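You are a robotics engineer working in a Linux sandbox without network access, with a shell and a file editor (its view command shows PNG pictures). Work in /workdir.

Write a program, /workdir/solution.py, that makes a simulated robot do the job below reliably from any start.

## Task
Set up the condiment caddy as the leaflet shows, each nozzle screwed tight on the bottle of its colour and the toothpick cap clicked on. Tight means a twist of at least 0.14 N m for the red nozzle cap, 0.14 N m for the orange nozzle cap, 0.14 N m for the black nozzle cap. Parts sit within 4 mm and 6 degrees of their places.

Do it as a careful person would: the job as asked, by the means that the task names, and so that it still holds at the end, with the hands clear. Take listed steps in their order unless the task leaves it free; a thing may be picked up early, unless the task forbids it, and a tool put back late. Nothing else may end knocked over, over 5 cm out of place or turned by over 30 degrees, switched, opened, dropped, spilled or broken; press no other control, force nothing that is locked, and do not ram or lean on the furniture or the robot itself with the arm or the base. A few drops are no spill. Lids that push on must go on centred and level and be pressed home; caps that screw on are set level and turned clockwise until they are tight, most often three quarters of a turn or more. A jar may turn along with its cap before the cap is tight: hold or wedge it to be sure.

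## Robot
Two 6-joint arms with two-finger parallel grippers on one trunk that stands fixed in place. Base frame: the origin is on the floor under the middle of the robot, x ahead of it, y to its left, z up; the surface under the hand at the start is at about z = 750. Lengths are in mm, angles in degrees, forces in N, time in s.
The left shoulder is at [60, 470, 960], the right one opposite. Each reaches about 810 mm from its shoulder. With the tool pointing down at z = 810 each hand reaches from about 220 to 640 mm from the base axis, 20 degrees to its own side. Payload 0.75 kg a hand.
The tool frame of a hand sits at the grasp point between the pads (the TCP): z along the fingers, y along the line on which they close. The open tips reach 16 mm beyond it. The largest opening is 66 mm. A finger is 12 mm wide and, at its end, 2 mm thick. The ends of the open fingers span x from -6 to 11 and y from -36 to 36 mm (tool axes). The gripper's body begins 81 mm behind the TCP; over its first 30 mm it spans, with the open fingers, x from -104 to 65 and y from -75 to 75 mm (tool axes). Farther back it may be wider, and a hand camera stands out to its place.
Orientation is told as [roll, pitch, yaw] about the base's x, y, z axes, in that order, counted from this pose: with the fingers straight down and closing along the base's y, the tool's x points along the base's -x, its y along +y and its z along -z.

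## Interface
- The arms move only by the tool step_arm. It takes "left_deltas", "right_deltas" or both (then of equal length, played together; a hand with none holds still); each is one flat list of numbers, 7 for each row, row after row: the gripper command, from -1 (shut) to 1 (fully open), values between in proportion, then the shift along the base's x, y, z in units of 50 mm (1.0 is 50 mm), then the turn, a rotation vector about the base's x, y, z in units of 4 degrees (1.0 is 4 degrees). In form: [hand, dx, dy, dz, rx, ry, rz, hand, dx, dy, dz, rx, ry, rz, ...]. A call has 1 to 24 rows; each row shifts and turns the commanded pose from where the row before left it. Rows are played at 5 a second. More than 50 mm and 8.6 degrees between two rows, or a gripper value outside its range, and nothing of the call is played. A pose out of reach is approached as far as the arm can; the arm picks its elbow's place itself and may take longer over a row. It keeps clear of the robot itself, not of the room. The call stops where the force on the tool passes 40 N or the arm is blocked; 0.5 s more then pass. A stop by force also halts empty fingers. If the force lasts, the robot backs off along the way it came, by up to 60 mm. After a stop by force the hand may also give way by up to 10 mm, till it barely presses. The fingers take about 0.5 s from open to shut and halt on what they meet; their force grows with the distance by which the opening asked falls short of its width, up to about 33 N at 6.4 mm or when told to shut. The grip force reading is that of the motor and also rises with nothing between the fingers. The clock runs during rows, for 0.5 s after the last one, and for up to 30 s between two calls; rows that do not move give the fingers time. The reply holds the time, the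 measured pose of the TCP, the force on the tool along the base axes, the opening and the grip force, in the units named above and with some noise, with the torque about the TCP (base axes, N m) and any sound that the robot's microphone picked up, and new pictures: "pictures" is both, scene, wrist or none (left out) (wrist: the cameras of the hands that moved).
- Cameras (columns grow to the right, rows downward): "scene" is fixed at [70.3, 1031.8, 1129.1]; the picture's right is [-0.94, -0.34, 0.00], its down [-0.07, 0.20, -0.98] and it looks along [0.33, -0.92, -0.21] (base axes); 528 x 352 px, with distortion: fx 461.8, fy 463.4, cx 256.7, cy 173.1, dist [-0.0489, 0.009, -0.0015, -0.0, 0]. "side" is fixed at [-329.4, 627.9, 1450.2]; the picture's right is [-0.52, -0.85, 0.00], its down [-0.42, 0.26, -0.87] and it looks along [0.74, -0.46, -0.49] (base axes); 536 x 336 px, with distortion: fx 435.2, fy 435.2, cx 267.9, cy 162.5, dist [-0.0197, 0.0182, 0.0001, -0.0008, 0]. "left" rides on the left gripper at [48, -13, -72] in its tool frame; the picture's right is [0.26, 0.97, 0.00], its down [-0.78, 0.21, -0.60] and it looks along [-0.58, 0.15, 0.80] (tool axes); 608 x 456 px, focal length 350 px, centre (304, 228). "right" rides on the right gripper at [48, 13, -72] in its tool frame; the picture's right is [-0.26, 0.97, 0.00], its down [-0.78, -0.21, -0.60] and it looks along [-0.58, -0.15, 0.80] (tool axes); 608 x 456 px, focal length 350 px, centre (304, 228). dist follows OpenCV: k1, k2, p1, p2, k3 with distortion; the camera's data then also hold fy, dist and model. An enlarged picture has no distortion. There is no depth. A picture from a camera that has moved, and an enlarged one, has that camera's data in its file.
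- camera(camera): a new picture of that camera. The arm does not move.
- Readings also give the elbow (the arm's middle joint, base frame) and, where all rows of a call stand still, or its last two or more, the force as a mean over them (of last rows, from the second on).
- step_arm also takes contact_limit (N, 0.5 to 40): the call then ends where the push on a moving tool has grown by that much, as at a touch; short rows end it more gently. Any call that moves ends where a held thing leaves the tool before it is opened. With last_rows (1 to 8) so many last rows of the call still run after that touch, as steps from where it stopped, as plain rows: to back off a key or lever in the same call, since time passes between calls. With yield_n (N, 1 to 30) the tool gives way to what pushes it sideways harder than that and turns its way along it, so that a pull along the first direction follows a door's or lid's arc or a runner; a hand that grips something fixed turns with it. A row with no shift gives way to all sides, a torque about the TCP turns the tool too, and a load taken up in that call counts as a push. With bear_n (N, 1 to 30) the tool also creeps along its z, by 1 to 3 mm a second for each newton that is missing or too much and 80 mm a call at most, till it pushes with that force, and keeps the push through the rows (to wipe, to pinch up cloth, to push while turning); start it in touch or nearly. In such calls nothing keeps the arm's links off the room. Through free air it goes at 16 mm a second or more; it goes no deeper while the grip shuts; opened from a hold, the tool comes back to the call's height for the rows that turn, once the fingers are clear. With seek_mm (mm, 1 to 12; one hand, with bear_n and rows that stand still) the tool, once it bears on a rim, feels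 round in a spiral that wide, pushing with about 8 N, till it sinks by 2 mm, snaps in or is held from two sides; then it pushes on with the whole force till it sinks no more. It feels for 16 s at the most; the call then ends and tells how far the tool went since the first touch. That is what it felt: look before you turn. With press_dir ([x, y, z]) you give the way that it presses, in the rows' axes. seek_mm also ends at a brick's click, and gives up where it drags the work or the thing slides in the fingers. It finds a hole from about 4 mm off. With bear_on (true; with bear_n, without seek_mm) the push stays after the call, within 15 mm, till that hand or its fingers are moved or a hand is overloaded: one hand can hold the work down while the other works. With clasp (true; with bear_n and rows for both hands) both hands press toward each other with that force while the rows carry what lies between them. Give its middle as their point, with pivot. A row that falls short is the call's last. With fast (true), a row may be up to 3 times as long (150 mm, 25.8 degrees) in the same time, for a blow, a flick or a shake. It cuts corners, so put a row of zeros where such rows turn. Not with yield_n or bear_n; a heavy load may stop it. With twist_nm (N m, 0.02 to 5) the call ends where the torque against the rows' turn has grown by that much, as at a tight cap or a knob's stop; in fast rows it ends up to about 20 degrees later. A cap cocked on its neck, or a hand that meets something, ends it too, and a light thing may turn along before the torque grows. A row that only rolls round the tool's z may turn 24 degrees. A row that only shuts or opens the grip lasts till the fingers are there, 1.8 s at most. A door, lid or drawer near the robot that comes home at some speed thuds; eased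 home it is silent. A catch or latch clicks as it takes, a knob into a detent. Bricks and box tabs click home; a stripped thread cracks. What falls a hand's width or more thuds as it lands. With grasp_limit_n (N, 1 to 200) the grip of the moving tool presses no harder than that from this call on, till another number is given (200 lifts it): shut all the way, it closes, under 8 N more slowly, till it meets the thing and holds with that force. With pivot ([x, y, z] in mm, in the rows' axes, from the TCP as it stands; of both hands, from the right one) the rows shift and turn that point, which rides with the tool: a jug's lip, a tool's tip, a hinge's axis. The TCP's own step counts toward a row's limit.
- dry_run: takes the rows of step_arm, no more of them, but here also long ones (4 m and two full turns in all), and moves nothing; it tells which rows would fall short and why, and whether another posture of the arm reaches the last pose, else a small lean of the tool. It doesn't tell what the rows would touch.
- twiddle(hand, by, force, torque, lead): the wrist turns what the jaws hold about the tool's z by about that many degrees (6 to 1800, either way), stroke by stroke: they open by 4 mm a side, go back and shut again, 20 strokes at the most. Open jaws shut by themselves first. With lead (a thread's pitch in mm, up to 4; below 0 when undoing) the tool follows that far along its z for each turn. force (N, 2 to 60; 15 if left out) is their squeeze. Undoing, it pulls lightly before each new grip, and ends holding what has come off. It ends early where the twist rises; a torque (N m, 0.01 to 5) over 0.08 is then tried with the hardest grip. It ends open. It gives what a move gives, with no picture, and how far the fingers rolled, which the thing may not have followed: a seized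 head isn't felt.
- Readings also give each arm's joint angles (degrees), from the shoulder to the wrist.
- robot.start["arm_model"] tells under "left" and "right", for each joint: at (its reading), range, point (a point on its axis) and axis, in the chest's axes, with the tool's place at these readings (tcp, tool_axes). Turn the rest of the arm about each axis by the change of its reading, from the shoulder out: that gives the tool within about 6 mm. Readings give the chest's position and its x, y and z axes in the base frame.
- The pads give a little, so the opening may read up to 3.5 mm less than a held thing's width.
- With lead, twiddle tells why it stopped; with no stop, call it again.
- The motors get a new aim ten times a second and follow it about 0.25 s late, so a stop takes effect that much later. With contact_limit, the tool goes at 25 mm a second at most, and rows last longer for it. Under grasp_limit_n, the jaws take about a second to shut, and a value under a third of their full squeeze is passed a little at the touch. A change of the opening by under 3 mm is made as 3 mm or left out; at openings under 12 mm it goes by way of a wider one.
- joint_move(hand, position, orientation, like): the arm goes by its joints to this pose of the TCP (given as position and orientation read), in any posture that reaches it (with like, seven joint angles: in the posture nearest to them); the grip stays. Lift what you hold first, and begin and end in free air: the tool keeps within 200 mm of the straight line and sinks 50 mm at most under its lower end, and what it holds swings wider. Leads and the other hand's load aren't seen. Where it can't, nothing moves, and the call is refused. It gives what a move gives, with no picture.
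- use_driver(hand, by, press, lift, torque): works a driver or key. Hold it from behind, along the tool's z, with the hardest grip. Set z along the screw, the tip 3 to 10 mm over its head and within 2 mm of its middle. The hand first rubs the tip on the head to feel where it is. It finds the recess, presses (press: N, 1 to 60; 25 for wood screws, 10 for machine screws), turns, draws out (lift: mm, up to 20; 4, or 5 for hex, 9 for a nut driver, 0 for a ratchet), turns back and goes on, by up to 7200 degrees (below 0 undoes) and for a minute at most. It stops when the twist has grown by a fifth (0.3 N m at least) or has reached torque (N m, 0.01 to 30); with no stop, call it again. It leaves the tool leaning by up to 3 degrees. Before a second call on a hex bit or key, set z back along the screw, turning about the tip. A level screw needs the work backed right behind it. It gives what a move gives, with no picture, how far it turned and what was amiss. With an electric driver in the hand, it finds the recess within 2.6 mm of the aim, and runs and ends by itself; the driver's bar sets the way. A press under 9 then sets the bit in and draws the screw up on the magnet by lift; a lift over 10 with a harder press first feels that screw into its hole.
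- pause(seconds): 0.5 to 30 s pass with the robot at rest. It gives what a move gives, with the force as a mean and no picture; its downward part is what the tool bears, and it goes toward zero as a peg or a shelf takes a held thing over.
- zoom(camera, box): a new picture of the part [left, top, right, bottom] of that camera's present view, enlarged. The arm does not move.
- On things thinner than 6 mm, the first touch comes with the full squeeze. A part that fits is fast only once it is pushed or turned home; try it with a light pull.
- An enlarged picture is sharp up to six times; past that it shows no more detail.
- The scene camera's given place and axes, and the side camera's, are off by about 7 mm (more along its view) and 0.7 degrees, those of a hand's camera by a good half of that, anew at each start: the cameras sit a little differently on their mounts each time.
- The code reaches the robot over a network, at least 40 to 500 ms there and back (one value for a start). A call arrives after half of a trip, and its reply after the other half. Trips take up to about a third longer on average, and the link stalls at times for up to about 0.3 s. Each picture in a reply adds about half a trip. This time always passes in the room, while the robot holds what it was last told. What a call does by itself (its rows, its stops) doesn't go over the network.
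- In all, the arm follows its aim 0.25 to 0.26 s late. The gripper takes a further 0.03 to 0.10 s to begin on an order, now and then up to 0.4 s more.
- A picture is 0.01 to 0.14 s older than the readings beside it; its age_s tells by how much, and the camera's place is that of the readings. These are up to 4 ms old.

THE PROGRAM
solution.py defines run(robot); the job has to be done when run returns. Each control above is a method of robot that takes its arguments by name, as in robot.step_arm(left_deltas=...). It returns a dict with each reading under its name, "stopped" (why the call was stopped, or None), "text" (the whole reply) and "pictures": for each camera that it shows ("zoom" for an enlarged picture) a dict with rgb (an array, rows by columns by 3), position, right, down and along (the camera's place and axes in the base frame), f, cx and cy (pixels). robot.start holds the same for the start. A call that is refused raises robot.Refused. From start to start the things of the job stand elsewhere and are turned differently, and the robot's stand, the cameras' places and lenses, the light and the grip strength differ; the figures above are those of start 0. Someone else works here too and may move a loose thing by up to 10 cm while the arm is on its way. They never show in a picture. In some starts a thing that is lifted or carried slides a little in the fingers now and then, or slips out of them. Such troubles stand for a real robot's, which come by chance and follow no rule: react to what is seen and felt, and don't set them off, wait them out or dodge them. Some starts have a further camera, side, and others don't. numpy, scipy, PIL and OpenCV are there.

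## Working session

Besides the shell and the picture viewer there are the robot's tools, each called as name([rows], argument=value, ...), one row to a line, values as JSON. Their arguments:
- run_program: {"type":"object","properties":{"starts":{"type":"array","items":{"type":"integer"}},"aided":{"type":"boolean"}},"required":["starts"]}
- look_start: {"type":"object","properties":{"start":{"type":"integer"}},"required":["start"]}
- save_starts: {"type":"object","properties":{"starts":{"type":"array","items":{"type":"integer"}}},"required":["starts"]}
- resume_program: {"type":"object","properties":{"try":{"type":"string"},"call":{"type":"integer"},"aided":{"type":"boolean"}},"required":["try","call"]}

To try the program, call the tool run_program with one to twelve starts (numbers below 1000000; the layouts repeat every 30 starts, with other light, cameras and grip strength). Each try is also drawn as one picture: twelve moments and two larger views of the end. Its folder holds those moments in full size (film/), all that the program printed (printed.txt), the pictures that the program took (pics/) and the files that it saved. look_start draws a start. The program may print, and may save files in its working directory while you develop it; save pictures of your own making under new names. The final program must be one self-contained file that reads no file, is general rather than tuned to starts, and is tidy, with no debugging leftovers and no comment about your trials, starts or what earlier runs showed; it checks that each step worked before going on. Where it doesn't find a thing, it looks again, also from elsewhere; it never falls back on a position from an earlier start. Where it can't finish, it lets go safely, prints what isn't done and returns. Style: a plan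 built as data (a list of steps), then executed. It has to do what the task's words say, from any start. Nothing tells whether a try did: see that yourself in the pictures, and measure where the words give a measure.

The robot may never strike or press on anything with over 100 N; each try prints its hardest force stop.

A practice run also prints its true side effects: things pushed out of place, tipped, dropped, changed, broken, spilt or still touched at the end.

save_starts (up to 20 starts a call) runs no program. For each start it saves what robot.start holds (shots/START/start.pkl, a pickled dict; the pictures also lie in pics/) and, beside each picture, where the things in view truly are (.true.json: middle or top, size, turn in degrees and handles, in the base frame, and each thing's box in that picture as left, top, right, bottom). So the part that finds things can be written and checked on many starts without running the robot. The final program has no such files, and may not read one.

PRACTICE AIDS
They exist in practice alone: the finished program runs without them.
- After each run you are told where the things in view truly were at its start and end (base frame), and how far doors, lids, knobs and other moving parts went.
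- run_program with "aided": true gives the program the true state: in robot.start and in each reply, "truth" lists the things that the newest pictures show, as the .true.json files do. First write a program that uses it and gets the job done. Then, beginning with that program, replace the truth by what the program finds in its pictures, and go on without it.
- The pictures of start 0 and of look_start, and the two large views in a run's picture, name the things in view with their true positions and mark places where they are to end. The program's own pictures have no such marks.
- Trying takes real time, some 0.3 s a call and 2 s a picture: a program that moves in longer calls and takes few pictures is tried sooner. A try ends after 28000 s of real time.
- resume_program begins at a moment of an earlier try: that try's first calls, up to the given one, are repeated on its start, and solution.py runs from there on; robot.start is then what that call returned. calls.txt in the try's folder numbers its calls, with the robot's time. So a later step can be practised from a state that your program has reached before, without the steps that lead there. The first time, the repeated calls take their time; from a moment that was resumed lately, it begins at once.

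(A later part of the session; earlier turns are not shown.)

```bash
cd /workdir; cat src/30_arm.py src/40_edges.py src/45_find.py
```

```text
# ---------------------------------------------------------------- the arms

UPPER_ARM, FOREARM, HAND = np.array([59.55, 0.0, 300.0]), 300.0, 199.8
LONGEST = 594.0
TOOL_DOWN = np.diag([-1.0, 1.0, -1.0])
WRIST_TO_TOOL = np.array([[0, 0, 1.0], [0, 1, 0], [-1, 0, 0]])
JOINT_LOW = np.array([-110, -70, 25, -150, 16, -168]) * DEG
JOINT_HIGH = np.array([110, 68.5, 150, 150, 120, 168]) * DEG
JOINT_RESERVE = np.array([5, 1.2, 3, 10, 6, 5]) * DEG
FRICTION = np.array([0.12, 0.9, 0.45, 0.2, 0.2, 0.2]) * DEG
WIDEST = 66.0
PAD, TIP = 2.75, 16.0  # x of the pads' middle and z of their tips, in the tool's axes

FINGER_SECTIONS = np.array([  # z, x from, x to, y from, y to: in the tool's axes, when shut
    [16, -2, 7.5, 0, 2], [-33, -23, 18.5, 3.9, 27], [-48, -29, 28, 5, 28], [-70, -22, 20, 5.5, 28]])
FINGERS = [Shape([np.vstack([box(s[1:3], side * s[3:5], s[:1]) for s in FINGER_SECTIONS])], step=99)
           for side in (1, -1)]


def finger_points():
    points = []
    for z in (16, 11, 5, -2, -10, -19, -28, -38, -48, -59):
        x0, x1, y0, y1 = (np.interp(-z, -FINGER_SECTIONS[:, 0], s) for s in FINGER_SECTIONS.T[1:])
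        xs = np.linspace(min(x0, -3.3), max(x1, 8.8), 3 if z > -15 else 5)
        points.append(box(xs, (y0, y1), [z]))
    return np.vstack(points)


FINGER_POINTS = finger_points()
HAND_BALLS = np.vstack([np.c_[centres, np.full(len(centres), radius)] for centres, radius in [
    (box((-11, 9), np.linspace(-66, 66, 8), (-74, -92)), 13),
    (box((48,), (-13, 13), (-80,)), 15), (box((28, 48), (-10, 10), (-100,)), 16),
    (box((-102, -86, -70), (-17, 0, 17), (-106, -130)), 14), (box((-48,), (-12, 12), (-135,)), 18),
    (box((0,), (0,), (-130, -165, -200)), 44)]])
FINGERS_END = 2 * len(FINGER_POINTS)
LINK_SHARES = np.array([[1 - t, t] for t in np.arange(1, 7) / 6] + [[0, t] for t in (0.8, 0.6, 0.4)])


def hand_balls(T, opening):
    finger = FINGER_POINTS + [0, opening / 2, 0]
    return (apply(T, np.vstack([finger, finger * [1, -1, 1], HAND_BALLS[:, :3]])),
            np.r_[np.zeros(FINGERS_END), HAND_BALLS[:, 3]])


def chain(q):
    """Elbow, wrist and tool pose, from the shoulder, for six joint angles."""
    upper = rz(q[0]) @ ry(q[1])
    fore = upper @ ry(q[2] - np.pi / 2)
    hand = fore @ rx(q[3]) @ ry(q[4]) @ rx(q[5])
    elbow = upper @ UPPER_ARM
    wrist = elbow + FOREARM * fore[:, 0]
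    return elbow, wrist, pose(hand @ WRIST_TO_TOOL, wrist + HAND * hand[:, 0])


def unchain(T):
    """The joint angles that put the tool at a pose from the shoulder, or as near as they can."""
    wrist = T[:3, 3] - HAND * T[:3, 2]
    a, b, span = norm(UPPER_ARM), FOREARM, norm(wrist)
    rise = np.arcsin(wrist[2] / span)
    upper = rise + np.arccos(np.clip((a * a + span * span - b * b) / (2 * a * span), -1, 1))
    fore = rise - np.arccos(np.clip((b * b + span * span - a * a) / (2 * b * span), -1, 1))
    shoulder = np.arctan2(UPPER_ARM[2], UPPER_ARM[0]) - upper
    M = (rz(heading(wrist)) @ ry(-fore)).T @ T[:3, :3] @ WRIST_TO_TOOL.T
    return np.array([heading(wrist), shoulder, np.pi / 2 - fore - shoulder,
                     np.arctan2(M[1, 0], -M[2, 0]), np.arccos(np.clip(M[0, 0], -1, 1)),
                     np.arctan2(M[0, 1], M[0, 2])])


def camera_pose(picture):
    axes = np.array([picture["right"], picture["down"], picture["along"]]).T
    return pose(Rotation.from_matrix(axes).as_matrix(), picture["position"])


class Arm:
    """One arm: its readings, and how its true pose differs from them.

    Joint angles are always as read; tool and camera poses are the true ones.
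    """

    def __init__(self, name, start):
        self.name = name
        self.shoulder = np.add(start["chest position"], start["arm_model"][name]["point"][1])
        self.side = np.sign(self.shoulder[1])
        self.read(start)
        self.given_mount = inverse(self.reading) @ camera_pose(start["pictures"][name])
        self.set_errors(np.zeros(18))
        self.bias = np.zeros(6)
        self.restart()
        self.gain = np.ones(3, np.float32)
        self.grip, self.straining = WIDEST, False
        self.load = self.hold = self.grasp = None

    def read(self, reply):
        roll, pitch, yaw = np.array(reply[self.name + "_orientation"]) * DEG
        self.reading = pose(rz(yaw) @ ry(pitch) @ rx(roll) @ TOOL_DOWN,
                            reply[self.name + "_position"])
        self.q = unchain(shifted(self.reading, -self.shoulder))
        self.opening = reply[self.name + "_opening"]

    def restart(self):
        """Takes the present pose as the commanded one, as the robot does after a stop."""
        self.command, self.aim, self.sense = self.reading, self.q, np.zeros(6)

    def command_for(self, q):
        """Takes a new aim; returns a command that leads each joint by what its friction holds back."""
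        self.sense = np.clip(self.sense + (q - self.aim) / (0.1 * DEG), -1, 1)
        self.aim = q
        return shifted(chain(q + self.bias + self.sense * FRICTION)[2], self.shoulder)

    def set_errors(self, errors):
        """Offsets of the joints, of the camera's mount and of the arm's foot."""
        self.errors = errors
        self.mount = self.given_mount @ pose(rot(errors[9:12]), errors[6:9])
        self.foot = pose(rot(errors[15:18]), self.shoulder + errors[12:15])
        self.from_foot = inverse(self.foot)

    def tool(self, q=None):
        return self.foot @ chain((self.q if q is None else q) + self.errors[:6])[2]

    def joints(self, T, utmost=False):
        """Joint angles for a tool pose, or None if it is out of comfortable or utmost reach."""
        local, utmost = self.from_foot @ T, utmost or self.straining
        if norm(local[:3, 3] - HAND * local[:3, 2]) > LONGEST + 6 * utmost:
            return None
        q = unchain(local) - self.errors[:6]
        room = np.minimum(q - JOINT_LOW, JOINT_HIGH - q - np.maximum(self.errors[:6], 0))
        return q if (room + JOINT_RESERVE * utmost > 0).all() else None

    def joints_at(self, picture):
        tool = camera_pose(picture) @ inverse(self.given_mount)
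        return unchain(shifted(tool, -self.shoulder))

    def balls(self, q, opening):
        """Centres and radii of balls that cover the arm, the fingers' first."""
        elbow, wrist, T = chain(q + self.errors[:6])
        centres, radii = hand_balls(T, opening)
        links = LINK_SHARES @ np.array([wrist, elbow])
        return apply(self.foot, np.vstack([centres, links])), np.r_[radii, np.full(len(links), 45)]

    def holds(self, width):
        """Whether the fingers stand as they do on a thing of this width."""
        return max(width - 5.5, 0.25) < self.opening < width + 4

    def fingers(self, T, opening):
        return [(shape, T @ pose(p=(0, side * opening / 2, 0)))
                for shape, side in zip(FINGERS, (1, -1))]


# ---------------------------------------------------------------- fitting shapes to pictures

class View:
    """A picture with its camera's pose and the things that stand in front of the camera."""

    def __init__(self, picture, camera, screens=(), gain=1.0):
        self.rgb = picture["rgb"]
        self.gain = gain
        self.image = cv2.GaussianBlur(self.rgb.astype(np.float32), (0, 0), 0.7)
        self.focal = picture["f"]
        self.centre = np.array([picture["cx"], picture["cy"]]) - 0.5
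        self.size = np.array(self.rgb.shape[1::-1])
        self.camera = camera
        self.screens = list(screens)

    def project(self, points):
        """Pixels and depths of points in the base frame."""
        local = (points - self.camera[:3, 3]) @ self.camera[:3, :3]
        depth = local[..., 2]
        return self.centre + self.focal * local[..., :2] / np.maximum(depth, 1)[..., None], depth

    def inside(self, pixels, margin=3):
        return ((pixels > margin) & (pixels < self.size - 1 - margin)).all(axis=-1)

    def clear(self, points, others=()):
        """Which points neither the hand nor the other things hide."""
        seen = np.ones(len(points), bool)
        for shape, T in itertools.chain(self.screens, others):
            back = inverse(T)
            seen &= ~shape.hides(apply(back, points), apply(back, self.camera[:3, 3]), -0.8)
        return seen

    def blanked(self, mask, placed):
        for shape, T in placed:
            for solid in shape.solids:
                pixels, depth = self.project(apply(T, solid))
                if depth.max() > 20:
                    outline = cv2.convexHull(np.clip(pixels, -9000, 9000).astype(np.int32))
                    cv2.fillConvexPoly(mask, outline, 0)
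                    cv2.polylines(mask, [outline], True, 0, 6)
        return mask

    def window(self):
        """Ones where the picture shows more than the hand's own fingers."""
        return self.blanked(np.pad(np.ones(self.size[::-1] - 4, np.uint8), 2), self.screens)

    def without(self, placed):
        """The same view with known things left out of its window."""
        view = copy.copy(self)
        view.window = self.blanked(self.window.copy(), placed)
        return view

    def lines(self):
        """From 0 to 1: how clearly a thin bright line runs by each pixel."""
        light = np.log(self.image[..., 2] + 20)
        ridge = cv2.dilate(cv2.morphologyEx(light, cv2.MORPH_TOPHAT, np.ones((7, 7))), np.ones((3, 3)))
        return ridge ** 2 / (ridge ** 2 + 0.06)

    def colours(self, points, image=None):
        """The colours at a grid of points, and which of these are in view."""
        pixels, depth = self.project(points)
        seen = (lookup(self.window, pixels) > 0) & (depth > 20)
        return lookup(self.image, pixels) * self.gain if image is None else lookup(image, pixels), seen


def lookup(image, pixels):
    pixels = pixels.astype(np.float32)
    return cv2.remap(image, pixels[..., 0], pixels[..., 1], cv2.INTER_LINEAR,
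                     borderMode=cv2.BORDER_REPLICATE)


@dataclass
class Contour:
    """The lines of a shape that a view should show, as points."""
    points: np.ndarray
    pixels: np.ndarray
    across: np.ndarray
    slope: np.ndarray
    weight: np.ndarray
    outer: np.ndarray


def contour(view, shape, T, others=(), most=350):
    eye = apply(inverse(T), view.camera[:3, 3])
    rays = unit(eye - shape.points)
    left, right = (shape.left * rays).sum(1), (shape.right * rays).sum(1)
    outer = left * right < 0
    index = np.flatnonzero(outer | (shape.sharp & (left > 0.08) & (right > 0.08)))
    pixels, depth = view.project(apply(T, shape.points[index]))
    index = index[view.inside(pixels) & (depth > 20)]
    index = index[~shape.hides(shape.points[index], eye, 0.15)]
    index = index[view.clear(apply(T, shape.points[index]), others)]
    thinning = max(1.0, len(index) / most)
    index = index[np.arange(0, len(index) - 0.5, thinning).astype(int)]
    points = apply(T, shape.points[index])
    pixels, depth = view.project(points)
    step = view.project(points + 0.01 * shape.tangents[index] @ T[:3, :3].T)[0] - pixels
    across = unit(step[:, ::-1] * [-1, 1])
    sideways = -(across * (pixels - view.centre)).sum(1)
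    gradient = np.c_[across * view.focal, sideways] / depth[:, None] @ view.camera[:3, :3].T
    slope = np.c_[gradient, np.cross(points - apply(T, shape.middle), gradient)]
    weight = np.minimum(1, 100 * norm(step) * thinning / 5)
    return Contour(shape.points[index], pixels, across, slope, weight, outer[index])


def edges_across(view, lines, reach, count=6):
    """Offsets and strengths of the clearest edges that run beside each point of a contour."""
    offsets = np.arange(-reach - 1.5, reach + 1.6, 0.5)
    along = lines.across[:, None, ::-1] * [-1, 1]
    grid = lines.pixels[:, None] + offsets[None, :, None] * lines.across[:, None]
    before, middle, after = (lookup(view.image, grid + s * along) for s in (-1.3, 0, 1.3))
    values = (before + middle + after) / 3
    change = values[:, 2:] - values[:, :-2]
    size = np.sqrt((change ** 2).sum(2) + 3 * change.var(axis=2) * 3)
    lengthwise = norm(after - before)[:, 1:-1] / 2.6
    light = values[:, 1:-1].mean(2) + 40
    a, b, c = size[:, :-2], size[:, 1:-1], size[:, 2:]
    contrast = np.maximum(b - 1.5 * lengthwise[:, 1:-1], 0) / light[:, 1:-1]
    strength = contrast ** 2 / (contrast ** 2 + 0.07 ** 2) * (1 + np.minimum(contrast, 0.3)) / 1.3
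    strength *= (b > a) & (b >= c) & view.inside(grid[:, 2:-2], 1)
    place = offsets[2:-2] + 0.25 * (a - c) / np.minimum(a - 2 * b + c, -1e-6)
    best = np.argsort(-strength, axis=1)[:, :count]
    return np.take_along_axis(place, best, 1), np.take_along_axis(strength, best, 1)


@dataclass
class Fit:
    """support: the share of the expected lines that was found; amount: how much was expected."""
    pose: np.ndarray
    support: float = 0.0
    amount: float = 0.0
    information: np.ndarray = field(default_factory=lambda: np.zeros((6, 6)))


def freedom(xy, z=0.0, lean=0.0, yaw=0.0):
    """How far a pose may be off: shifts and turns along the base's axes."""
    return np.diag([xy, xy, z, lean, lean, yaw])


def search(slope, weight, places, strengths, rounds=6, count=500):
    """The change of pose, in units of its spread, that puts most lines on edges."""
    size = slope.shape[1]
    crowd = np.vstack([np.zeros(size), RANDOM.normal(size=(count, size))])
    reach = norm(slope)
    for level in range(rounds):
        scale = 0.35 * 0.6 ** level
        width = np.maximum(scale * reach, 0.8)[:, None]
        ticks = np.linspace(-1, 1, 161) * (3 * reach[:, None] + 3)
        table = (strengths[:, None] * np.exp(
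            -0.5 * ((ticks[..., None] - places[:, None]) / width[..., None]) ** 2)).max(axis=2)
        column = np.clip(np.rint(80 + 80 * (crowd @ slope.T) / ticks[:, -1]), 0, 160).astype(int)
        score = table[np.arange(len(slope)), column] @ weight / weight.sum()
        order = np.argsort(0.004 * (crowd ** 2).sum(1) - score)
        best = crowd[order[:40]]
        parents = best[RANDOM.integers(40, size=count)]
        spread = scale * RANDOM.uniform(0.2, 1.2, (count, 1))
        crowd = np.vstack([best, parents + spread * RANDOM.normal(size=(count, size))])
    return crowd[0]


def fit(views, shape, T, spread, others=(), passes=(1.0, 0.25, 0.0, 0.0), blur=0.25):
    """Moves a shape, within the given spread, until its lines lie on the pictures' edges."""
    spread = spread[:, norm(spread.T) > 0]
    total, result = np.zeros(spread.shape[1]), Fit(T)
    for share in passes:
        found = [(view, contour(view, shape, T, others)) for view in views]
        found = [(view, lines) for view, lines in found if len(lines.weight) > 5]
        if not found:
            return Fit(T)
        slope = np.vstack([lines.slope for _, lines in found])
        weight = np.concatenate([lines.weight * np.where(lines.outer, 1, 0.6) for _, lines in found])
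        moved = slope @ spread
        reach = np.clip(np.ceil(2.5 * share * np.percentile(norm(moved), 80)), 4, 60)
        places, strengths = (np.vstack(part) for part in
                             zip(*[edges_across(view, lines, reach) for view, lines in found]))
        change = np.zeros_like(total)
        if share:
            change = share * search(moved * share, weight, places, strengths)
        noise = np.hypot(0.45, blur * norm(slope[:, :3]))
        for width in (2.5, 1.8, 1.3, 1.0, 1.0):
            miss = (places - (moved @ change)[:, None]) / noise[:, None]
            match = strengths * np.exp(-0.5 * (miss / (1.3 * width)) ** 2)
            k = match.argmax(axis=1)[:, None]
            match, miss = (np.take_along_axis(x, k, 1)[:, 0] for x in (match, miss))
            trust = weight * match / noise ** 2
            change += np.linalg.solve(moved.T @ (moved * trust[:, None]) + np.eye(len(total)),
                                      moved.T @ (trust * miss * noise) - total - change)
        total += change
        step = spread @ change
        T = shifted(turned(T, rot(step[3:]), apply(T, shape.middle)), step[:3])
        result = Fit(T, weight @ match / weight.sum(), weight.sum(),
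                     slope.T @ (slope * trust[:, None]))
    return result


# ---------------------------------------------------------------- finding things

TABLE_COLOUR = np.array([125, 95, 66])
COLOURS = {  # in shade, in bright light, and how closely the hue keeps to that
    "wood": ((88, 59, 33), (200, 160, 155), 0.08), "beech": ((160, 117, 62), (220, 184, 134), 0.06),
    "pale": ((135, 130, 100), (255, 255, 245), 0.07), "grey": ((34, 31, 27), (218, 222, 223), 0.06),
    "relish": ((70, 84, 28), (125, 140, 90), 0.09), "teal": ((37, 67, 52), (116, 196, 160), 0.13),
    "green": ((17, 40, 19), (97, 167, 108), 0.16), "sky": ((53, 62, 66), (173, 217, 242), 0.09),
    "blue": ((24, 31, 53), (89, 139, 236), 0.18), "brown": ((32, 20, 14), (130, 62, 24), 0.065),
    "red": ((54, 8, 1), (243, 91, 75), 0.17), "orange": ((73, 28, 1), (255, 160, 66), 0.18),
    "black": ((17, 9, 4), (50, 46, 44), 0.1), "paper": ((110, 98, 76), (200, 204, 215), 0.05)}
CELL = 4.0
TABLE_SIZE = np.array([700, 1004])


def likeness(rgb, colour):
    """From 0 to 1: how well balanced pixels match a colour, in whatever light."""
    dark, bright, hue = COLOURS[colour]
    axes = np.float32([[1 / hue, 0, 1.6], [-1 / hue, -1 / hue, 1.6], [0, 1 / hue, 1.6]])
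    dark, bright, shade = (np.log(np.float32(x) + 8) @ axes for x in (dark, bright, rgb))
    shade, track = shade - dark, bright - dark
    shade -= np.clip(shade @ track / (track @ track), 0, 1)[..., None] * track
    return np.exp(-np.einsum("...i,...i", shade, shade) / 4)


def vote(views, points, colour, others=None):
    """The share of the views that show a colour at each of a grid of points, and their number."""
    total, count = np.zeros(points.shape[:2]), np.zeros(points.shape[:2])
    for view in views:
        rgb, seen = view.colours(points, view.lines if colour == "line" else None)
        if others is not None:
            seen &= view.clear(points[0], others)
        total[seen] += rgb[seen] if colour == "line" else likeness(rgb[seen], colour)
        count += seen
    return total / (count + 0.6), count


def table_grid(low, high, z=0.0):
    xs, ys = (np.arange(a, b, CELL) for a, b in zip(low, high))
    return np.stack([*np.meshgrid(xs, ys), np.full((len(ys), len(xs)), TABLE + z)], -1)


def outskirts(thing, T):
    """Points on the table around a thing."""
    points = apply(T, thing.shape.corners)
    points = points[points[:, 2] < points[:, 2].min() + 45]
    ways = ring(0, 1)[::6] @ rz(heading(T[:3, 0])).T
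    return (points[(points @ ways.T).argmax(axis=0)] + 16 * ways) * (1 - UP)


def proposals(views, thing, rests, area, allowed, count=12):
    """The poses on the table at which the views best show a thing's colours."""
    grid, found = table_grid(*area), []

    @functools.cache
    def layer(colour, z):
        return np.float32(vote(views, grid + z * UP, colour)[0])

    def share(colour, points):
        return sum(cv2.warpAffine(
            layer(colour, 6 * round(z / 6)), np.array([[1, 0, -x / CELL], [0, 1, -y / CELL]]),
            grid.shape[1::-1], flags=cv2.INTER_NEAREST) for x, y, z in points) / len(points)

    for rest in rests:
        period = thing.period if rest[2, 2] > 0.99 else 2 * np.pi
        step = np.clip(12 / thing.shape.radius, 4 * DEG, 15 * DEG)
        yaws = np.arange(-35 * DEG, 35 * DEG, step) if thing.shape is LEAFLET else np.arange(0, period or step, step)
        for yaw in yaws:
            T = pose(rz(yaw)) @ rest
            around = outskirts(thing, T)
            score = allowed * np.sqrt(share("wood", around))
            for colour, points in thing.paint.items():
                points = apply(T, points)
                contrast = share(colour, points) - 0.6 * share(colour, around + np.median(points[:, 2]) * UP)
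                score *= np.maximum(contrast, 0.01) ** (1 / len(thing.paint))
            for _ in range(3):
                _, peak, _, (column, row) = cv2.minMaxLoc(score)
                found.append((peak, shifted(T, grid[row, column])))
                cv2.circle(score, (column, row), 6, 0, -1)
    chosen = []
    for peak, T in sorted(found, key=lambda item: -item[0]):
        ends = apply(T, [thing.shape.low, thing.shape.high] if thing.period else
                     [thing.shape.low * UP, thing.shape.high * UP])
        if len(chosen) < count and peak > 0.4 * (chosen[0][0] if chosen else 0.1) and all(
                norm(ends - old).max() > 0.35 * thing.shape.radius for _, _, old in chosen):
            chosen.append((peak, T, ends))
    return [T for _, T, _ in chosen]


def painted(views, thing, T, others):
    """How well the views show a thing's colours at a pose, and what share of it they can see."""
    votes = [vote(views, apply(T, points)[None], colour, others) for colour, points in thing.paint.items()]
    return (np.mean([(share * (count + 0.6)).sum() / (count.sum() + 0.5) for share, count in votes]),
            np.mean([count.mean() for _, count in votes]))


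def clearest(views, thing, T, others, count):
    """The views that show most of a thing, from different sides."""
    points, chosen = apply(T, thing.shape.skin), []
    merit = {}
    for view in views:
        pixels, depth = view.project(points)
        seen = view.inside(pixels) & (depth > 20)
        if seen.any():
            merit[view] = view.clear(points[seen], others).sum() / np.sqrt(depth[seen].mean())
    while merit and len(chosen) < count:
        chosen.append(max(merit, key=merit.get))
        del merit[chosen[-1]]
        for view in merit:
            apart = angle(*(v.camera[:3, 3] - points.mean(axis=0) for v in (view, chosen[-1])))
            merit[view] *= min(1, 0.6 + apart)
    return chosen


def loose(thing, T, xy, yaw):
    """The freedom of a thing that rests on something level."""
    return freedom(xy, 0, 0, yaw if thing.period or abs(T[2, 2]) < 0.99 else 0)


def best_supported(rig, views, thing, poses, reach=5.0):
    """The pose, near one of these, that the views bear out best, with its merit from 0 to 1."""
    others, best = rig.placed([thing]), (0.0, None)
    for T in poses:
        spread = loose(thing, T, reach, np.clip(2 * reach / thing.shape.radius, 3 * DEG, 18 * DEG))
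        found = fit(clearest(views, thing, T, others, 4), thing.shape, T, spread, others, blur=0.6)
        merit = found.support * np.sqrt(painted(views, thing, found.pose, others)[0])
        best = max(best, (merit, found.pose), key=lambda item: item[0])
        if merit > 0.5:
            break
    return best


def detect(rig, views, thing, rests, area=None):
    """Searches the table, or a part of it, for a thing."""
    area = rig.table if area is None else area
    grid = table_grid(*area)
    cells = grid.reshape(-1, 3)
    allowed = (rig.inside_table(cells) > 0) & (
        rig.obstacles(but=[thing]).gaps(cells + 14 * UP, floor=False) > 8)
    unexplained = [view.without(rig.placed([thing])) for view in views]
    poses = proposals(unexplained, thing, rests, area, np.float32(allowed).reshape(grid.shape[:2]))
    return best_supported(rig, views, thing, poses, max(5, thing.shape.radius / 18))


def table_corners(views):
    """The near right and the far left corner of the table."""
    grid = table_grid((120, -720), (700, 620))

    def edges(axis):
        total, count, step = 0, 0, 2.5 * np.eye(3)[axis]
        for view in views:
            (a, seen), (b, _) = view.colours(grid + step), view.colours(grid - step)
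            change = norm(cv2.blur(np.log((a + 8) / (b + 8)), (15, 1) if axis else (1, 15)))
            total, count = total + seen * change ** 2 / (change ** 2 + 0.04), count + seen
        return cv2.blur(total / (count + 0.5), (1, 3) if axis else (3, 1))

    width = round(TABLE_SIZE[1] / CELL)
    sides = edges(1)[:, 25:].mean(axis=1)
    rows = np.arange(width) + (sides[:-width] + sides[width:]).argmax()
    wood = vote(views, grid[rows], "wood")[0].mean(axis=0)
    front = edges(0)[rows].mean(axis=0) + np.convolve(wood, np.repeat([1, 0, -1], [12, 1, 12]) / 20, "same")
    corner = grid[rows[0], 12 + front[12:70].argmax(), :2]
    return corner, corner + TABLE_SIZE
```

```bash
cd /workdir; cat src/50_motion.py src/60_calibrate.py src/65_search.py
```

```text
# ---------------------------------------------------------------- moving without collisions

class Obstacles:
    """Rounded boxes and balls to keep clear of, and the table."""

    def __init__(self, placed, balls=None, leeway=0.0):
        blocks = np.vstack([shape.blocks for shape, _ in placed])
        frames = np.array([T for shape, T in placed for _ in shape.blocks])
        self.axes = frames[:, :3, :3]
        self.middles = frames[:, :3, 3] + np.einsum("bij,bj->bi", self.axes, blocks[:, :3])
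        self.sizes = norm(blocks[:, 3:6])
        self.corners = blocks[:, 6:]
        self.halves = blocks[:, 3:6] - self.corners * [1, 1, 0]
        self.balls, self.leeway = balls, leeway

    def gaps(self, centres, radii=0.0, floor=True):
        """The free space around each ball."""
        gaps = centres[:, 2] - TABLE if floor else np.full(len(centres), 99.0)
        low, high = centres.min(axis=0), centres.max(axis=0)
        near = norm(self.middles - np.clip(self.middles, low, high)) < self.sizes + 80
        if near.any():
            local = (centres - self.middles[near, None]) @ self.axes[near]
            out = abs(local) - self.halves[near, None]
            x, y, z = out[..., 0], out[..., 1], out[..., 2]
            flat = (np.hypot(np.maximum(x, 0), np.maximum(y, 0)) + np.minimum(np.maximum(x, y), 0)
                    - self.corners[near])
            solid = np.hypot(np.maximum(flat, 0), np.maximum(z, 0)) + np.minimum(np.maximum(flat, z), 0)
            gaps = np.minimum(gaps, solid.min(axis=0))
        if self.balls is not None:
            others, sizes = self.balls
            near = norm(others - np.clip(others, low, high)) < sizes + 80
            if near.any():
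                apart = norm(centres - others[near, None]) - sizes[near, None]
                gaps = np.minimum(gaps, apart.min(axis=0))
        return gaps - radii + self.leeway


def between(arm, a, b, hold=None):
    """Joint angles along a move; a held thing tips no more than it has to."""
    if hold is None:
        span = norm(arm.tool(b)[:3, 3] - arm.tool(a)[:3, 3])
        return list(np.linspace(a, b, 2 + int(max(span / 18, abs(b - a).max() / (3.5 * DEG))))[1:])
    path, loose = [a], between(arm, a, b)
    first, last = ((arm.tool(q) @ hold)[:3, 2] for q in (a, b))
    for k, q in enumerate(loose, 1):
        T = arm.tool(q)
        wanted = unit(first + (last - first) * k / len(loose))
        q = arm.joints(turned(T, swing((T @ hold)[:3, 2], wanted), T[:3, 3] - HAND * T[:3, 2]), True)
        if q is None or abs(q - path[-1]).max() > 14 * DEG:
            return None
        path.append(q)
    return path[1:]


def straight(arm, A, B, step=8.0):
    """Joint angles along a straight move of the tool, or None."""
    turn = norm(rotvec(B[:3, :3] @ A[:3, :3].T))
    count = 1 + int(max(norm(B[:3, 3] - A[:3, 3]) / step, turn / (4 * DEG)))
    path = [arm.joints(blend(A, B, t), True) for t in np.linspace(0, 1, count + 1)]
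    if any(q is None for q in path) or abs(np.diff(path, axis=0)).max() > 20 * DEG:
        return None
    return path[1:]


class Rig:
    """The robot and what is known of the things around it."""

    def __init__(self, robot):
        self.robot = robot
        self.arms = [Arm(name, robot.start) for name in ("left", "right")]
        self.things = catalogue()
        self.room = {DECK: np.eye(4), WALL: pose(p=(0, -600, 0))}
        self.unknown = NOT_YET_SEEN
        self.table = None
        self.leeway = 0.0
        self.reply = robot.start

    def other(self, arm):
        return self.arms[1 - self.arms.index(arm)]

    def placed(self, but=()):
        return [(thing.shape, thing.pose) for thing in self.things.values()
                if thing.pose is not None and thing not in but]

    def holder(self, thing):
        return next((arm for arm in self.arms if arm.load is thing), None)

    def riders(self, thing):
        """A thing and all that is seated on it."""
        return [thing] + [rider for other in self.things.values()
                          if other.base is thing and other.seated for rider in self.riders(other)]

    def move(self, thing, T):
        """Notes a new pose of a thing, and so of all that is seated on it."""
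        for rider in self.riders(thing)[1:]:
            rider.pose = T @ inverse(thing.last_seen if thing.pose is None else thing.pose) @ rider.pose
        thing.pose = T

    def forget(self, thing):
        if thing.pose is not None:
            thing.last_seen, thing.pose, thing.seated = thing.pose, None, False

    def inside_table(self, points):
        """How far points lie inside the table's edges."""
        return np.minimum(points[:, :2] - self.table[0], self.table[1] - points[:, :2]).min(axis=1)

    def obstacles(self, arm=None, but=()):
        """Everything in an arm's way; the other arm counts if the arm is given."""
        balls = None
        if arm is not None:
            other = self.other(arm)
            centres, radii = other.balls(other.q, other.opening)
            keep = (radii > 0) | (np.arange(len(radii)) % 7 == 0)
            balls = centres[keep], radii[keep] + 30
            but = (*but, arm.load)
        return Obstacles([*self.room.items(), *self.unknown, *self.placed(but)], balls, self.leeway)

    def call(self, control, **arguments):
        self.reply = getattr(self.robot, control)(**arguments)
        for arm in self.arms:
            arm.read(self.reply)
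            if arm.load is not None:
                arm.load.pose = arm.tool() @ arm.hold
        return self.reply

    def send(self, arm, commands, **options):
        """Plays one row for each commanded pose; returns why it was stopped, if it was."""
        for k in range(0, len(commands), 24):
            rows = []
            for T in commands[k:k + 24]:
                rows += [2 * arm.grip / WIDEST - 1, *(T[:3, 3] - arm.command[:3, 3]) / 50,
                         *rotvec(T[:3, :3] @ arm.command[:3, :3].T) / (4 * DEG)]
                arm.command = T
            reply = self.call("step_arm", **{arm.name + "_deltas": list(map(float, rows))}, **options)
            if reply["stopped"]:
                arm.restart()
                if arm.load is not None and not arm.holds(arm.grasp.width):
                    raise Lost(arm.load)
                return reply["stopped"]
        return None

    def play(self, arm, path, speed=200.0, rest=0, **options):
        """Moves through joint angles at an even pace."""
        poses = [arm.command] + [arm.command_for(q) for q in path]
        lengths = [max(norm(B[:3, 3] - A[:3, 3]) / (speed / 5),
                       norm(rotvec(B[:3, :3] @ A[:3, :3].T)) / (8 * DEG * min(1, speed / 100)), 1e-6)
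                   for A, B in zip(poses, poses[1:])]
        marks = np.r_[0, np.cumsum(lengths)]
        ticks = np.linspace(0, marks[-1], 2 + int(marks[-1]))[1:]
        places = np.interp(ticks, marks, np.arange(len(poses)))
        commands = [blend(poses[k], poses[k + 1], t - k)
                    for t in places for k in [min(int(t), len(poses) - 2)]]
        return self.send(arm, commands + commands[-1:] * rest, **options)

    def open(self, arm, width, **options):
        arm.grip = float(np.clip(width, 0, WIDEST))
        self.send(arm, [arm.command], **options)

    def gap(self, arm, q, obstacles, opening=None, load=None, hold=None):
        """The least free space around an arm and what it holds."""
        centres, radii = arm.balls(q, arm.opening if opening is None else opening)
        if load is not None:
            skin = apply(arm.tool(q) @ hold, load.shape.skin)
            centres, radii = np.vstack([centres, skin]), np.r_[radii, np.zeros(len(skin))]
        return obstacles.gaps(centres, radii).min()

    def route(self, arm, goal):
        """A clear way to joint angles: direct, or by postures that are tried at random."""
        obstacles, start = self.obstacles(arm), arm.aim
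        hold = arm.hold if arm.load is not None else None

        def gap(q):
            return self.gap(arm, q, obstacles, max(arm.opening, arm.grip), arm.load, hold)

        ends = [(arm.tool(q)[:3, 3], gap(q)) for q in (start, goal)]

        def leg(a, b, margin):
            path = between(arm, a, b, hold)
            for k in RANDOM.permutation(len(path or [])):
                here = arm.tool(path[k])[:3, 3]
                needed = min([margin] + [room - 2 + 0.15 * norm(here - end) for end, room in ends])
                if gap(path[k]) < needed:
                    return None
            return path

        def wander(q, reach, stray):
            T = arm.tool(q)
            inward = unit((arm.shoulder - T[:3, 3]) * (1 - UP))
            shift = RANDOM.uniform(0.2, 1) * UP + RANDOM.uniform() ** 2 * inward + RANDOM.normal(0, stray, 3)
            turn = RANDOM.normal(0, stray, 3) * (UP + 0.4 * (1 - UP) * (hold is None))
            return arm.joints(shifted(turned(T, rot(turn), T[:3, 3]), reach * shift))

        direct = leg(start, goal, 22)
        if direct:
            return direct
        trees = [[start]], [[goal]]
        for attempt in range(900):
            margin, mine, theirs = max(22 - attempt / 25, 7), trees[attempt % 2], trees[1 - attempt % 2]
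            way = mine[RANDOM.integers(len(mine)) if attempt % 4 > 1 and attempt > 30 else 0]
            via = wander(way[-1], RANDOM.uniform(30, min(60 + 5 * attempt, 280)), min(0.15 + attempt / 150, 0.6))
            step = via is not None and leg(way[-1], via, margin)
            if step:
                mine.append(way + step)
                for other in sorted(theirs, key=lambda other: norm(other[-1] - via))[:3]:
                    across = leg(via, other[-1], margin)
                    if across:
                        path = mine[-1] + across[:-1] + other[::-1]
                        return path[::-1][1:] if attempt % 2 else path[1:]
        return None

    def travel(self, arm, goal):
        path = self.route(arm, goal)
        if path is None:
            raise Trouble(f"the {arm.name} arm finds no clear way")
        stopped = self.play(arm, path, 160 if arm.load else 230)
        if stopped:
            raise Trouble(f"the {arm.name} arm was stopped: {stopped}")

    def glide(self, arm, T, speed=80.0, rest=0, **options):
        """A straight move from where the tool was last sent."""
        path = straight(arm, arm.tool(arm.aim), T)
        if path is None:
            raise Trouble(f"the {arm.name} arm cannot reach")
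        return self.play(arm, path, speed, rest, **options)

    def learn(self, arm, gain=1.0):
        """Corrects later commands by how far the joints have come to rest from their aim."""
        arm.bias = arm.bias + gain * np.clip(arm.aim - arm.q, -4 * DEG, 4 * DEG)

    def relax(self, arm):
        """Takes back whatever push the arm exerts."""
        arm.aim, arm.sense = arm.q, np.zeros(6)
        self.play(arm, [arm.q], 60)

    def settle(self, arm, T, back, tolerance, point=(0, 0, 0), tries=3):
        """Brings a point that rides on the tool to its place; returns how far it is off.

        After a miss it backs off and comes in again, so that friction acts the same way.
        """
        stopped = self.glide(arm, T, 35, 1)
        q, far = arm.aim, arm.joints(shifted(T, back), True)
        for attempt in range(tries + 1):
            if stopped:
                raise Trouble(f"the {arm.name} arm was stopped: {stopped}")
            miss = apply(arm.tool(), point) - apply(T, point)
            if attempt == tries or far is None or norm(
                    miss - 0.55 * unit(back) * (miss @ unit(back))) < tolerance:
                return miss
            self.learn(arm, 0.9 - 0.2 * attempt)
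            side = np.where(far - q > -0.05 * DEG, 1, -1)
            self.play(arm, [q + side * np.maximum(abs(far - q), 0.4 * DEG)], 120)
            stopped = self.play(arm, [q], 35, 1)

    @contextlib.contextmanager
    def lenient(self, leeway):
        """Lets plans come nearer to things and to the arms' limits."""
        self.leeway = leeway
        for arm in self.arms:
            arm.straining = True
        try:
            yield
        finally:
            self.leeway = 0.0
            for arm in self.arms:
                arm.straining = False

    def snap(self, arm, box=None):
        """A new view through a hand's camera, enlarged if a box is given."""
        if box is None:
            picture = self.robot.camera(camera=arm.name)["pictures"][arm.name]
        else:
            picture = self.robot.zoom(camera=arm.name, box=box)["pictures"]["zoom"]
        tool = arm.tool(arm.joints_at(picture))
        other = self.other(arm)
        screens = arm.fingers(tool, arm.opening)
        if norm(other.tool()[:3, 3] - tool[:3, 3]) < 250:
            screens += other.fingers(other.tool(), other.opening)
        return View(picture, tool @ arm.mount, screens, arm.gain)


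# ---------------------------------------------------------------- calibrating on the caddy

ERROR_SPREAD = np.r_[np.array([1.5, 1.5, 2, 3, 3, 3]) * DEG, [3] * 3, [0.4 * DEG] * 3,
                     [3] * 3, [0.8 * DEG] * 3]


def tool_axes(azimuth, tilt, lean=0.0, spin=0.0):
    """The tool pointing down, then tipped outward along an azimuth."""
    return rz(azimuth) @ ry(-tilt) @ rx(lean) @ TOOL_DOWN @ rz(spin)


def aimed(arm, target, distance, axes):
    """Joint angles that show a point a little above the middle of the hand's picture."""
    ray = axes @ arm.mount[:3, :3] @ unit(np.array([0, -0.18, 1]))
    return arm.joints(pose(axes, target - distance * ray - axes @ arm.mount[:3, 3]))


def viewpoints(rig, arm, target, distances, count, wide=1.0):
    """Random clear postures from which the hand's camera is turned to a point."""
    obstacles, found = rig.obstacles(arm), []
    outward = heading(target - arm.shoulder)
    for _ in range(count * 15):
        axes = tool_axes(outward + wide * RANDOM.uniform(-60, 60) * DEG,
                         RANDOM.uniform(-35, 35) * DEG, wide * RANDOM.uniform(-25, 25) * DEG)
        q = aimed(arm, target, RANDOM.uniform(*distances), axes)
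        if q is not None and rig.gap(arm, q, obstacles, None, arm.load, arm.hold) > 30:
            found.append(q)
            if len(found) == count:
                break
    return found


def park(rig, arm):
    """Moves an arm out of the other's way."""
    place = arm.shoulder + [270, -30 * arm.side, 110]
    q = arm.joints(pose(tool_axes(0, 0), place))
    if abs(q - arm.aim).max() > 2 * DEG:
        rig.travel(arm, q)


def caddy_candidates(view):
    """Poses at which the picture shows dark pockets in a bright top, laid out as the caddy's."""
    cell, half = 3.0, 56
    xs, ys = np.arange(120, 860, cell), np.arange(-520, 320, cell)
    plane = np.stack([*np.meshgrid(xs, ys), np.full((len(ys), len(xs)), TABLE + CADDY_TOP)], -1)
    light = np.log(lookup(view.image, view.project(plane)[0])[..., :2].sum(2) + 20)
    detail = np.clip(light - cv2.GaussianBlur(light, (0, 0), 6), -0.25, 0.25)
    drawn = np.zeros((2 * half + 1,) * 2, np.float32)
    for x, y, *size in [(0, 0, 135, 80, 0), *POCKETS.values()]:
        corners = ring(0, *size, x=x, y=y)[:, :2] / cell + half
        cv2.fillPoly(drawn, [(corners * 8).astype(np.int32)], float(size[0] == 135), shift=3)
    drawn -= cv2.GaussianBlur(drawn, (0, 0), 4)
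    found = []
    for yaw, scale in itertools.product(range(0, 360, 5), (0.94, 1, 1.06)):
        turn = cv2.getRotationMatrix2D((half, half), -yaw, scale)
        match = cv2.matchTemplate(detail, cv2.warpAffine(drawn, turn, drawn.shape), cv2.TM_CCORR)
        _, score, _, (column, row) = cv2.minMaxLoc(match)
        top = plane[row + half, column + half]
        top = top + (top - view.camera[:3, 3]) * (1 / scale - 1)
        found.append((score / scale, pose(rz(yaw * DEG), top - CADDY_TOP * UP)))
    return [T for _, T in sorted(found, key=lambda item: -item[0])[:5]]


def sight_caddy(view, guess, spread):
    """The caddy's pose as one picture alone shows it."""
    best = fit([view], CADDY, guess, spread) if guess is not None else Fit(None)
    if best.support < 0.5:
        best = max([best] + [fit([view], CADDY, T, freedom(5, 9, 2.5 * DEG, 2.5 * DEG))
                             for T in caddy_candidates(view)], key=lambda found: found.support)
    if best.support > 0.25:
        best = fit([view], CADDY, best.pose, freedom(3, 4, DEG, DEG), passes=(0.4, 0, 0), blur=0)
    return best


def adjust(rig, sightings, state):
    """Finds the caddy's place and both arms' errors from what the cameras saw of the caddy."""
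    spread = np.r_[500, 500, 10, ERROR_SPREAD, ERROR_SPREAD]

    def adopt(x):
        rig.things["caddy"].pose = pose(rz(x[2]), (x[0], x[1], TABLE))
        for arm, errors in zip(rig.arms, x[3:].reshape(2, -1)):
            arm.set_errors(errors)

    def residuals(scaled):
        adopt(scaled * spread)
        caddy, out = rig.things["caddy"].pose, [scaled]
        for arm, q, seen, weights in sightings:
            T = arm.tool(q) @ arm.mount @ seen
            miss = weights @ np.r_[apply(T, CADDY.middle) - apply(caddy, CADDY.middle),
                                   rotvec(T[:3, :3] @ caddy[:3, :3].T)]
            out.append(miss / (1 + miss @ miss / 30) ** 0.25)
        return np.concatenate(out)

    state = least_squares(residuals, state / spread, max_nfev=12).x * spread
    adopt(state)
    return state


def calibrate(rig, count=8):
    """Looks at the caddy from many sides with each hand; returns the views."""
    caddy, sightings, shots, state = rig.things["caddy"], [], [], None
    floor = np.diag([0.25] * 3 + [0.05 * DEG] * 3) ** 2
    for arm in rig.arms[::-1]:
        park(rig, rig.other(arm))
        used = []
        for _ in range(2 * count):
            if caddy.pose is None:
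                target = np.array([490, -100, TABLE]) + RANDOM.normal(0, 8, 3) * len(shots) * (1 - UP)
                choices = viewpoints(rig, arm, target, (400, 460), 20, 0.4)
                q = max(choices, key=lambda q: -(arm.tool(q) @ arm.mount)[2, 2])
            else:
                choices = viewpoints(rig, arm, caddy.middle, (240, 400), 40, min(1, 0.4 + len(used) / 3))
                q = max(choices, key=lambda q: min(
                    norm((q - old) * [2, 1.5, 1.5, 1, 1, 0.6]) for old in used or [-q]))
            rig.travel(arm, q)
            rig.send(arm, [arm.command] * 2)
            view = rig.snap(arm)
            q = arm.joints(view.camera @ inverse(arm.mount))
            q = arm.q if q is None else q
            shots.append((arm, q, view))
            doubt = 1 / (1 + len(used))
            seen = sight_caddy(view, caddy.pose, freedom(14, 10, 2.5 * DEG, 2.5 * DEG) * doubt)
            if seen.support < 0.4:
                continue
            used.append(q)
            weights = np.linalg.cholesky(np.linalg.inv(
                4 * np.linalg.inv(seen.information + 1e-6 * np.eye(6)) + floor)).T
            sightings.append((arm, q, inverse(view.camera) @ seen.pose, weights))
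            if state is None:
                state = np.r_[seen.pose[:2, 3], heading(seen.pose[:3, 0]), np.zeros(36)]
            state = adjust(rig, sightings, state)
            if len(used) == count:
                break
        if len(used) < 4:
            raise Trouble("the caddy is not to be seen")
    for arm, q, view in shots:
        view.camera, view.screens = arm.tool(q) @ arm.mount, arm.fingers(arm.tool(q), arm.opening)
    for arm in rig.arms:
        around = [view.colours(apply(caddy.pose, ring(0, 170))[None]) for by, _, view in shots if by is arm]
        arm.gain *= TABLE_COLOUR / np.median(np.vstack([rgb[seen] for rgb, seen in around]), axis=0)
    return [view for _, _, view in shots]


# ---------------------------------------------------------------- looking for things

SURE = 0.22


def view_from(rig, arm, q):
    rig.travel(arm, q)
    rig.send(arm, [arm.command] * 2)
    return rig.snap(arm)


def survey(rig, views, count=6):
    """Adds views of those parts of the table that have been seen least."""
    cells = box(np.arange(220, 790, 40), np.arange(-560, 430, 40), [TABLE + 20])

    def shows(view):
        pixels, depth = view.project(cells)
        seen = view.inside(pixels, 20) & (depth > 0) & view.clear(cells)
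        return seen * np.minimum(1, 430 / norm(cells - view.camera[:3, 3])) ** 3

    for arm in [arm for arm in rig.arms if arm.load is None]:
        park(rig, rig.other(arm))
        views.append(rig.snap(arm))
        choices = []
        for target in RANDOM.permutation(cells[cells[:, 1] * arm.side > -150])[:120]:
            for q in viewpoints(rig, arm, target, (290, 420), 1):
                view = copy.copy(views[-1])
                view.camera, view.screens = arm.tool(q) @ arm.mount, arm.fingers(arm.tool(q), arm.opening)
                choices.append((q, shows(view)))
        known = sum(map(shows, views))
        chosen = []
        for _ in range(count):
            q, seen = max(choices, key=lambda choice: choice[1] @ (1 + known) ** -2.0)
            choices = [choice for choice in choices if abs(choice[0] - q).max() > 12 * DEG]
            chosen.append(q)
            known = known + seen
        for q in sorted(chosen, key=lambda q: q[0] * arm.side):
            views.append(view_from(rig, arm, q))


def views_around(rig, target, count, distances=(230, 360)):
    """Views of a place from different sides, taken by a free hand."""
    for arm in sorted(rig.arms, key=lambda arm: norm(arm.shoulder - target)):
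        if arm.load is None:
            park(rig, rig.other(arm))
            choices, chosen = viewpoints(rig, arm, target, distances, 25), []
            for _ in range(min(count, len(choices))):
                chosen.append(max(choices, key=lambda q: min(
                    [norm(arm.tool(q)[:3, 3] - arm.tool(old)[:3, 3]) for old in chosen], default=-abs(q[4] - 1.5))))
            if chosen:
                return [view_from(rig, arm, q) for q in chosen]
    return []


def recognise(rig, views, thing, rests, area=None):
    """Notes where the views show a thing; tells whether they do."""
    handle = rig.things["handle"]
    if thing.shape is CARD and RACK not in rig.room and handle.pose is not None:
        merit, T = best_supported(rig, views, thing, [P @ IN_RACK for P in handle.variants(handle.pose)], 3)
        if merit > SURE / 3:
            rig.room[RACK] = T @ inverse(thing.rests[0] @ IN_RACK)
            thing.pose = T
        return thing.pose is not None
    merit, T = detect(rig, views, thing, rests, area)
    if thing.last_seen is not None:
        likely = [thing.last_seen]
        if thing.grips and norm(thing.last_seen[:2, 3] - thing.goal[:2, 3]) < 25:
            likely.append(thing.goal)
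        merit, T = max((merit, T), best_supported(rig, views, thing, likely), key=lambda item: item[0])
        thing.confirmed = T is not None and distance(thing, T, thing.last_seen) < 5
    if merit < SURE * (0.5 if thing.shape is LEAFLET else 1):
        return False
    rig.move(thing, T)
    if thing.shape is LEAFLET:
        rig.room[LEAFLET_STAND] = T @ inverse(pose(LEAFLET_LEAN))
    return True


def look_round(rig):
    """Calibrates the arms and finds all things."""
    views = calibrate(rig)
    for _ in range(3):
        survey(rig, views)
        rig.table = table_corners(views)
        missing = [thing for thing in rig.things.values()
                   if thing.pose is None and not recognise(rig, views, thing, thing.rests)]
        if not any(thing.grips for thing in missing):
            break
    rig.room[WALL] = pose(p=(0, min(-600, rig.table[0][1]), 0))
    rig.unknown = []


def locate(rig, thing):
    """Looks for a thing again: around where it was last seen, then on the whole table."""
    rests, views = (*thing.rests, *thing.falls), []
    for reach in (130, 220, None) if thing.last_seen is not None else (None,):
        area = None
        if thing.last_seen is not None:
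            near = np.r_[apply(thing.last_seen, thing.shape.middle)[:2], TABLE]
            wary = box((-130, 130), (-130, 130), (0, min(thing.shape.high[2], 125)))
            rig.unknown = [(Shape([wary], step=999), pose(p=near))]
        if reach is None:
            survey(rig, views)
        else:
            views += views_around(rig, near, 3, (130 + reach, 230 + reach))
            area = near[:2] - reach - thing.shape.radius / 2, near[:2] + reach + thing.shape.radius / 2
        rig.unknown = []
        if views and recognise(rig, views, thing, rests, area):
            return
    raise Trouble(f"the {thing.name} is not to be found")
```

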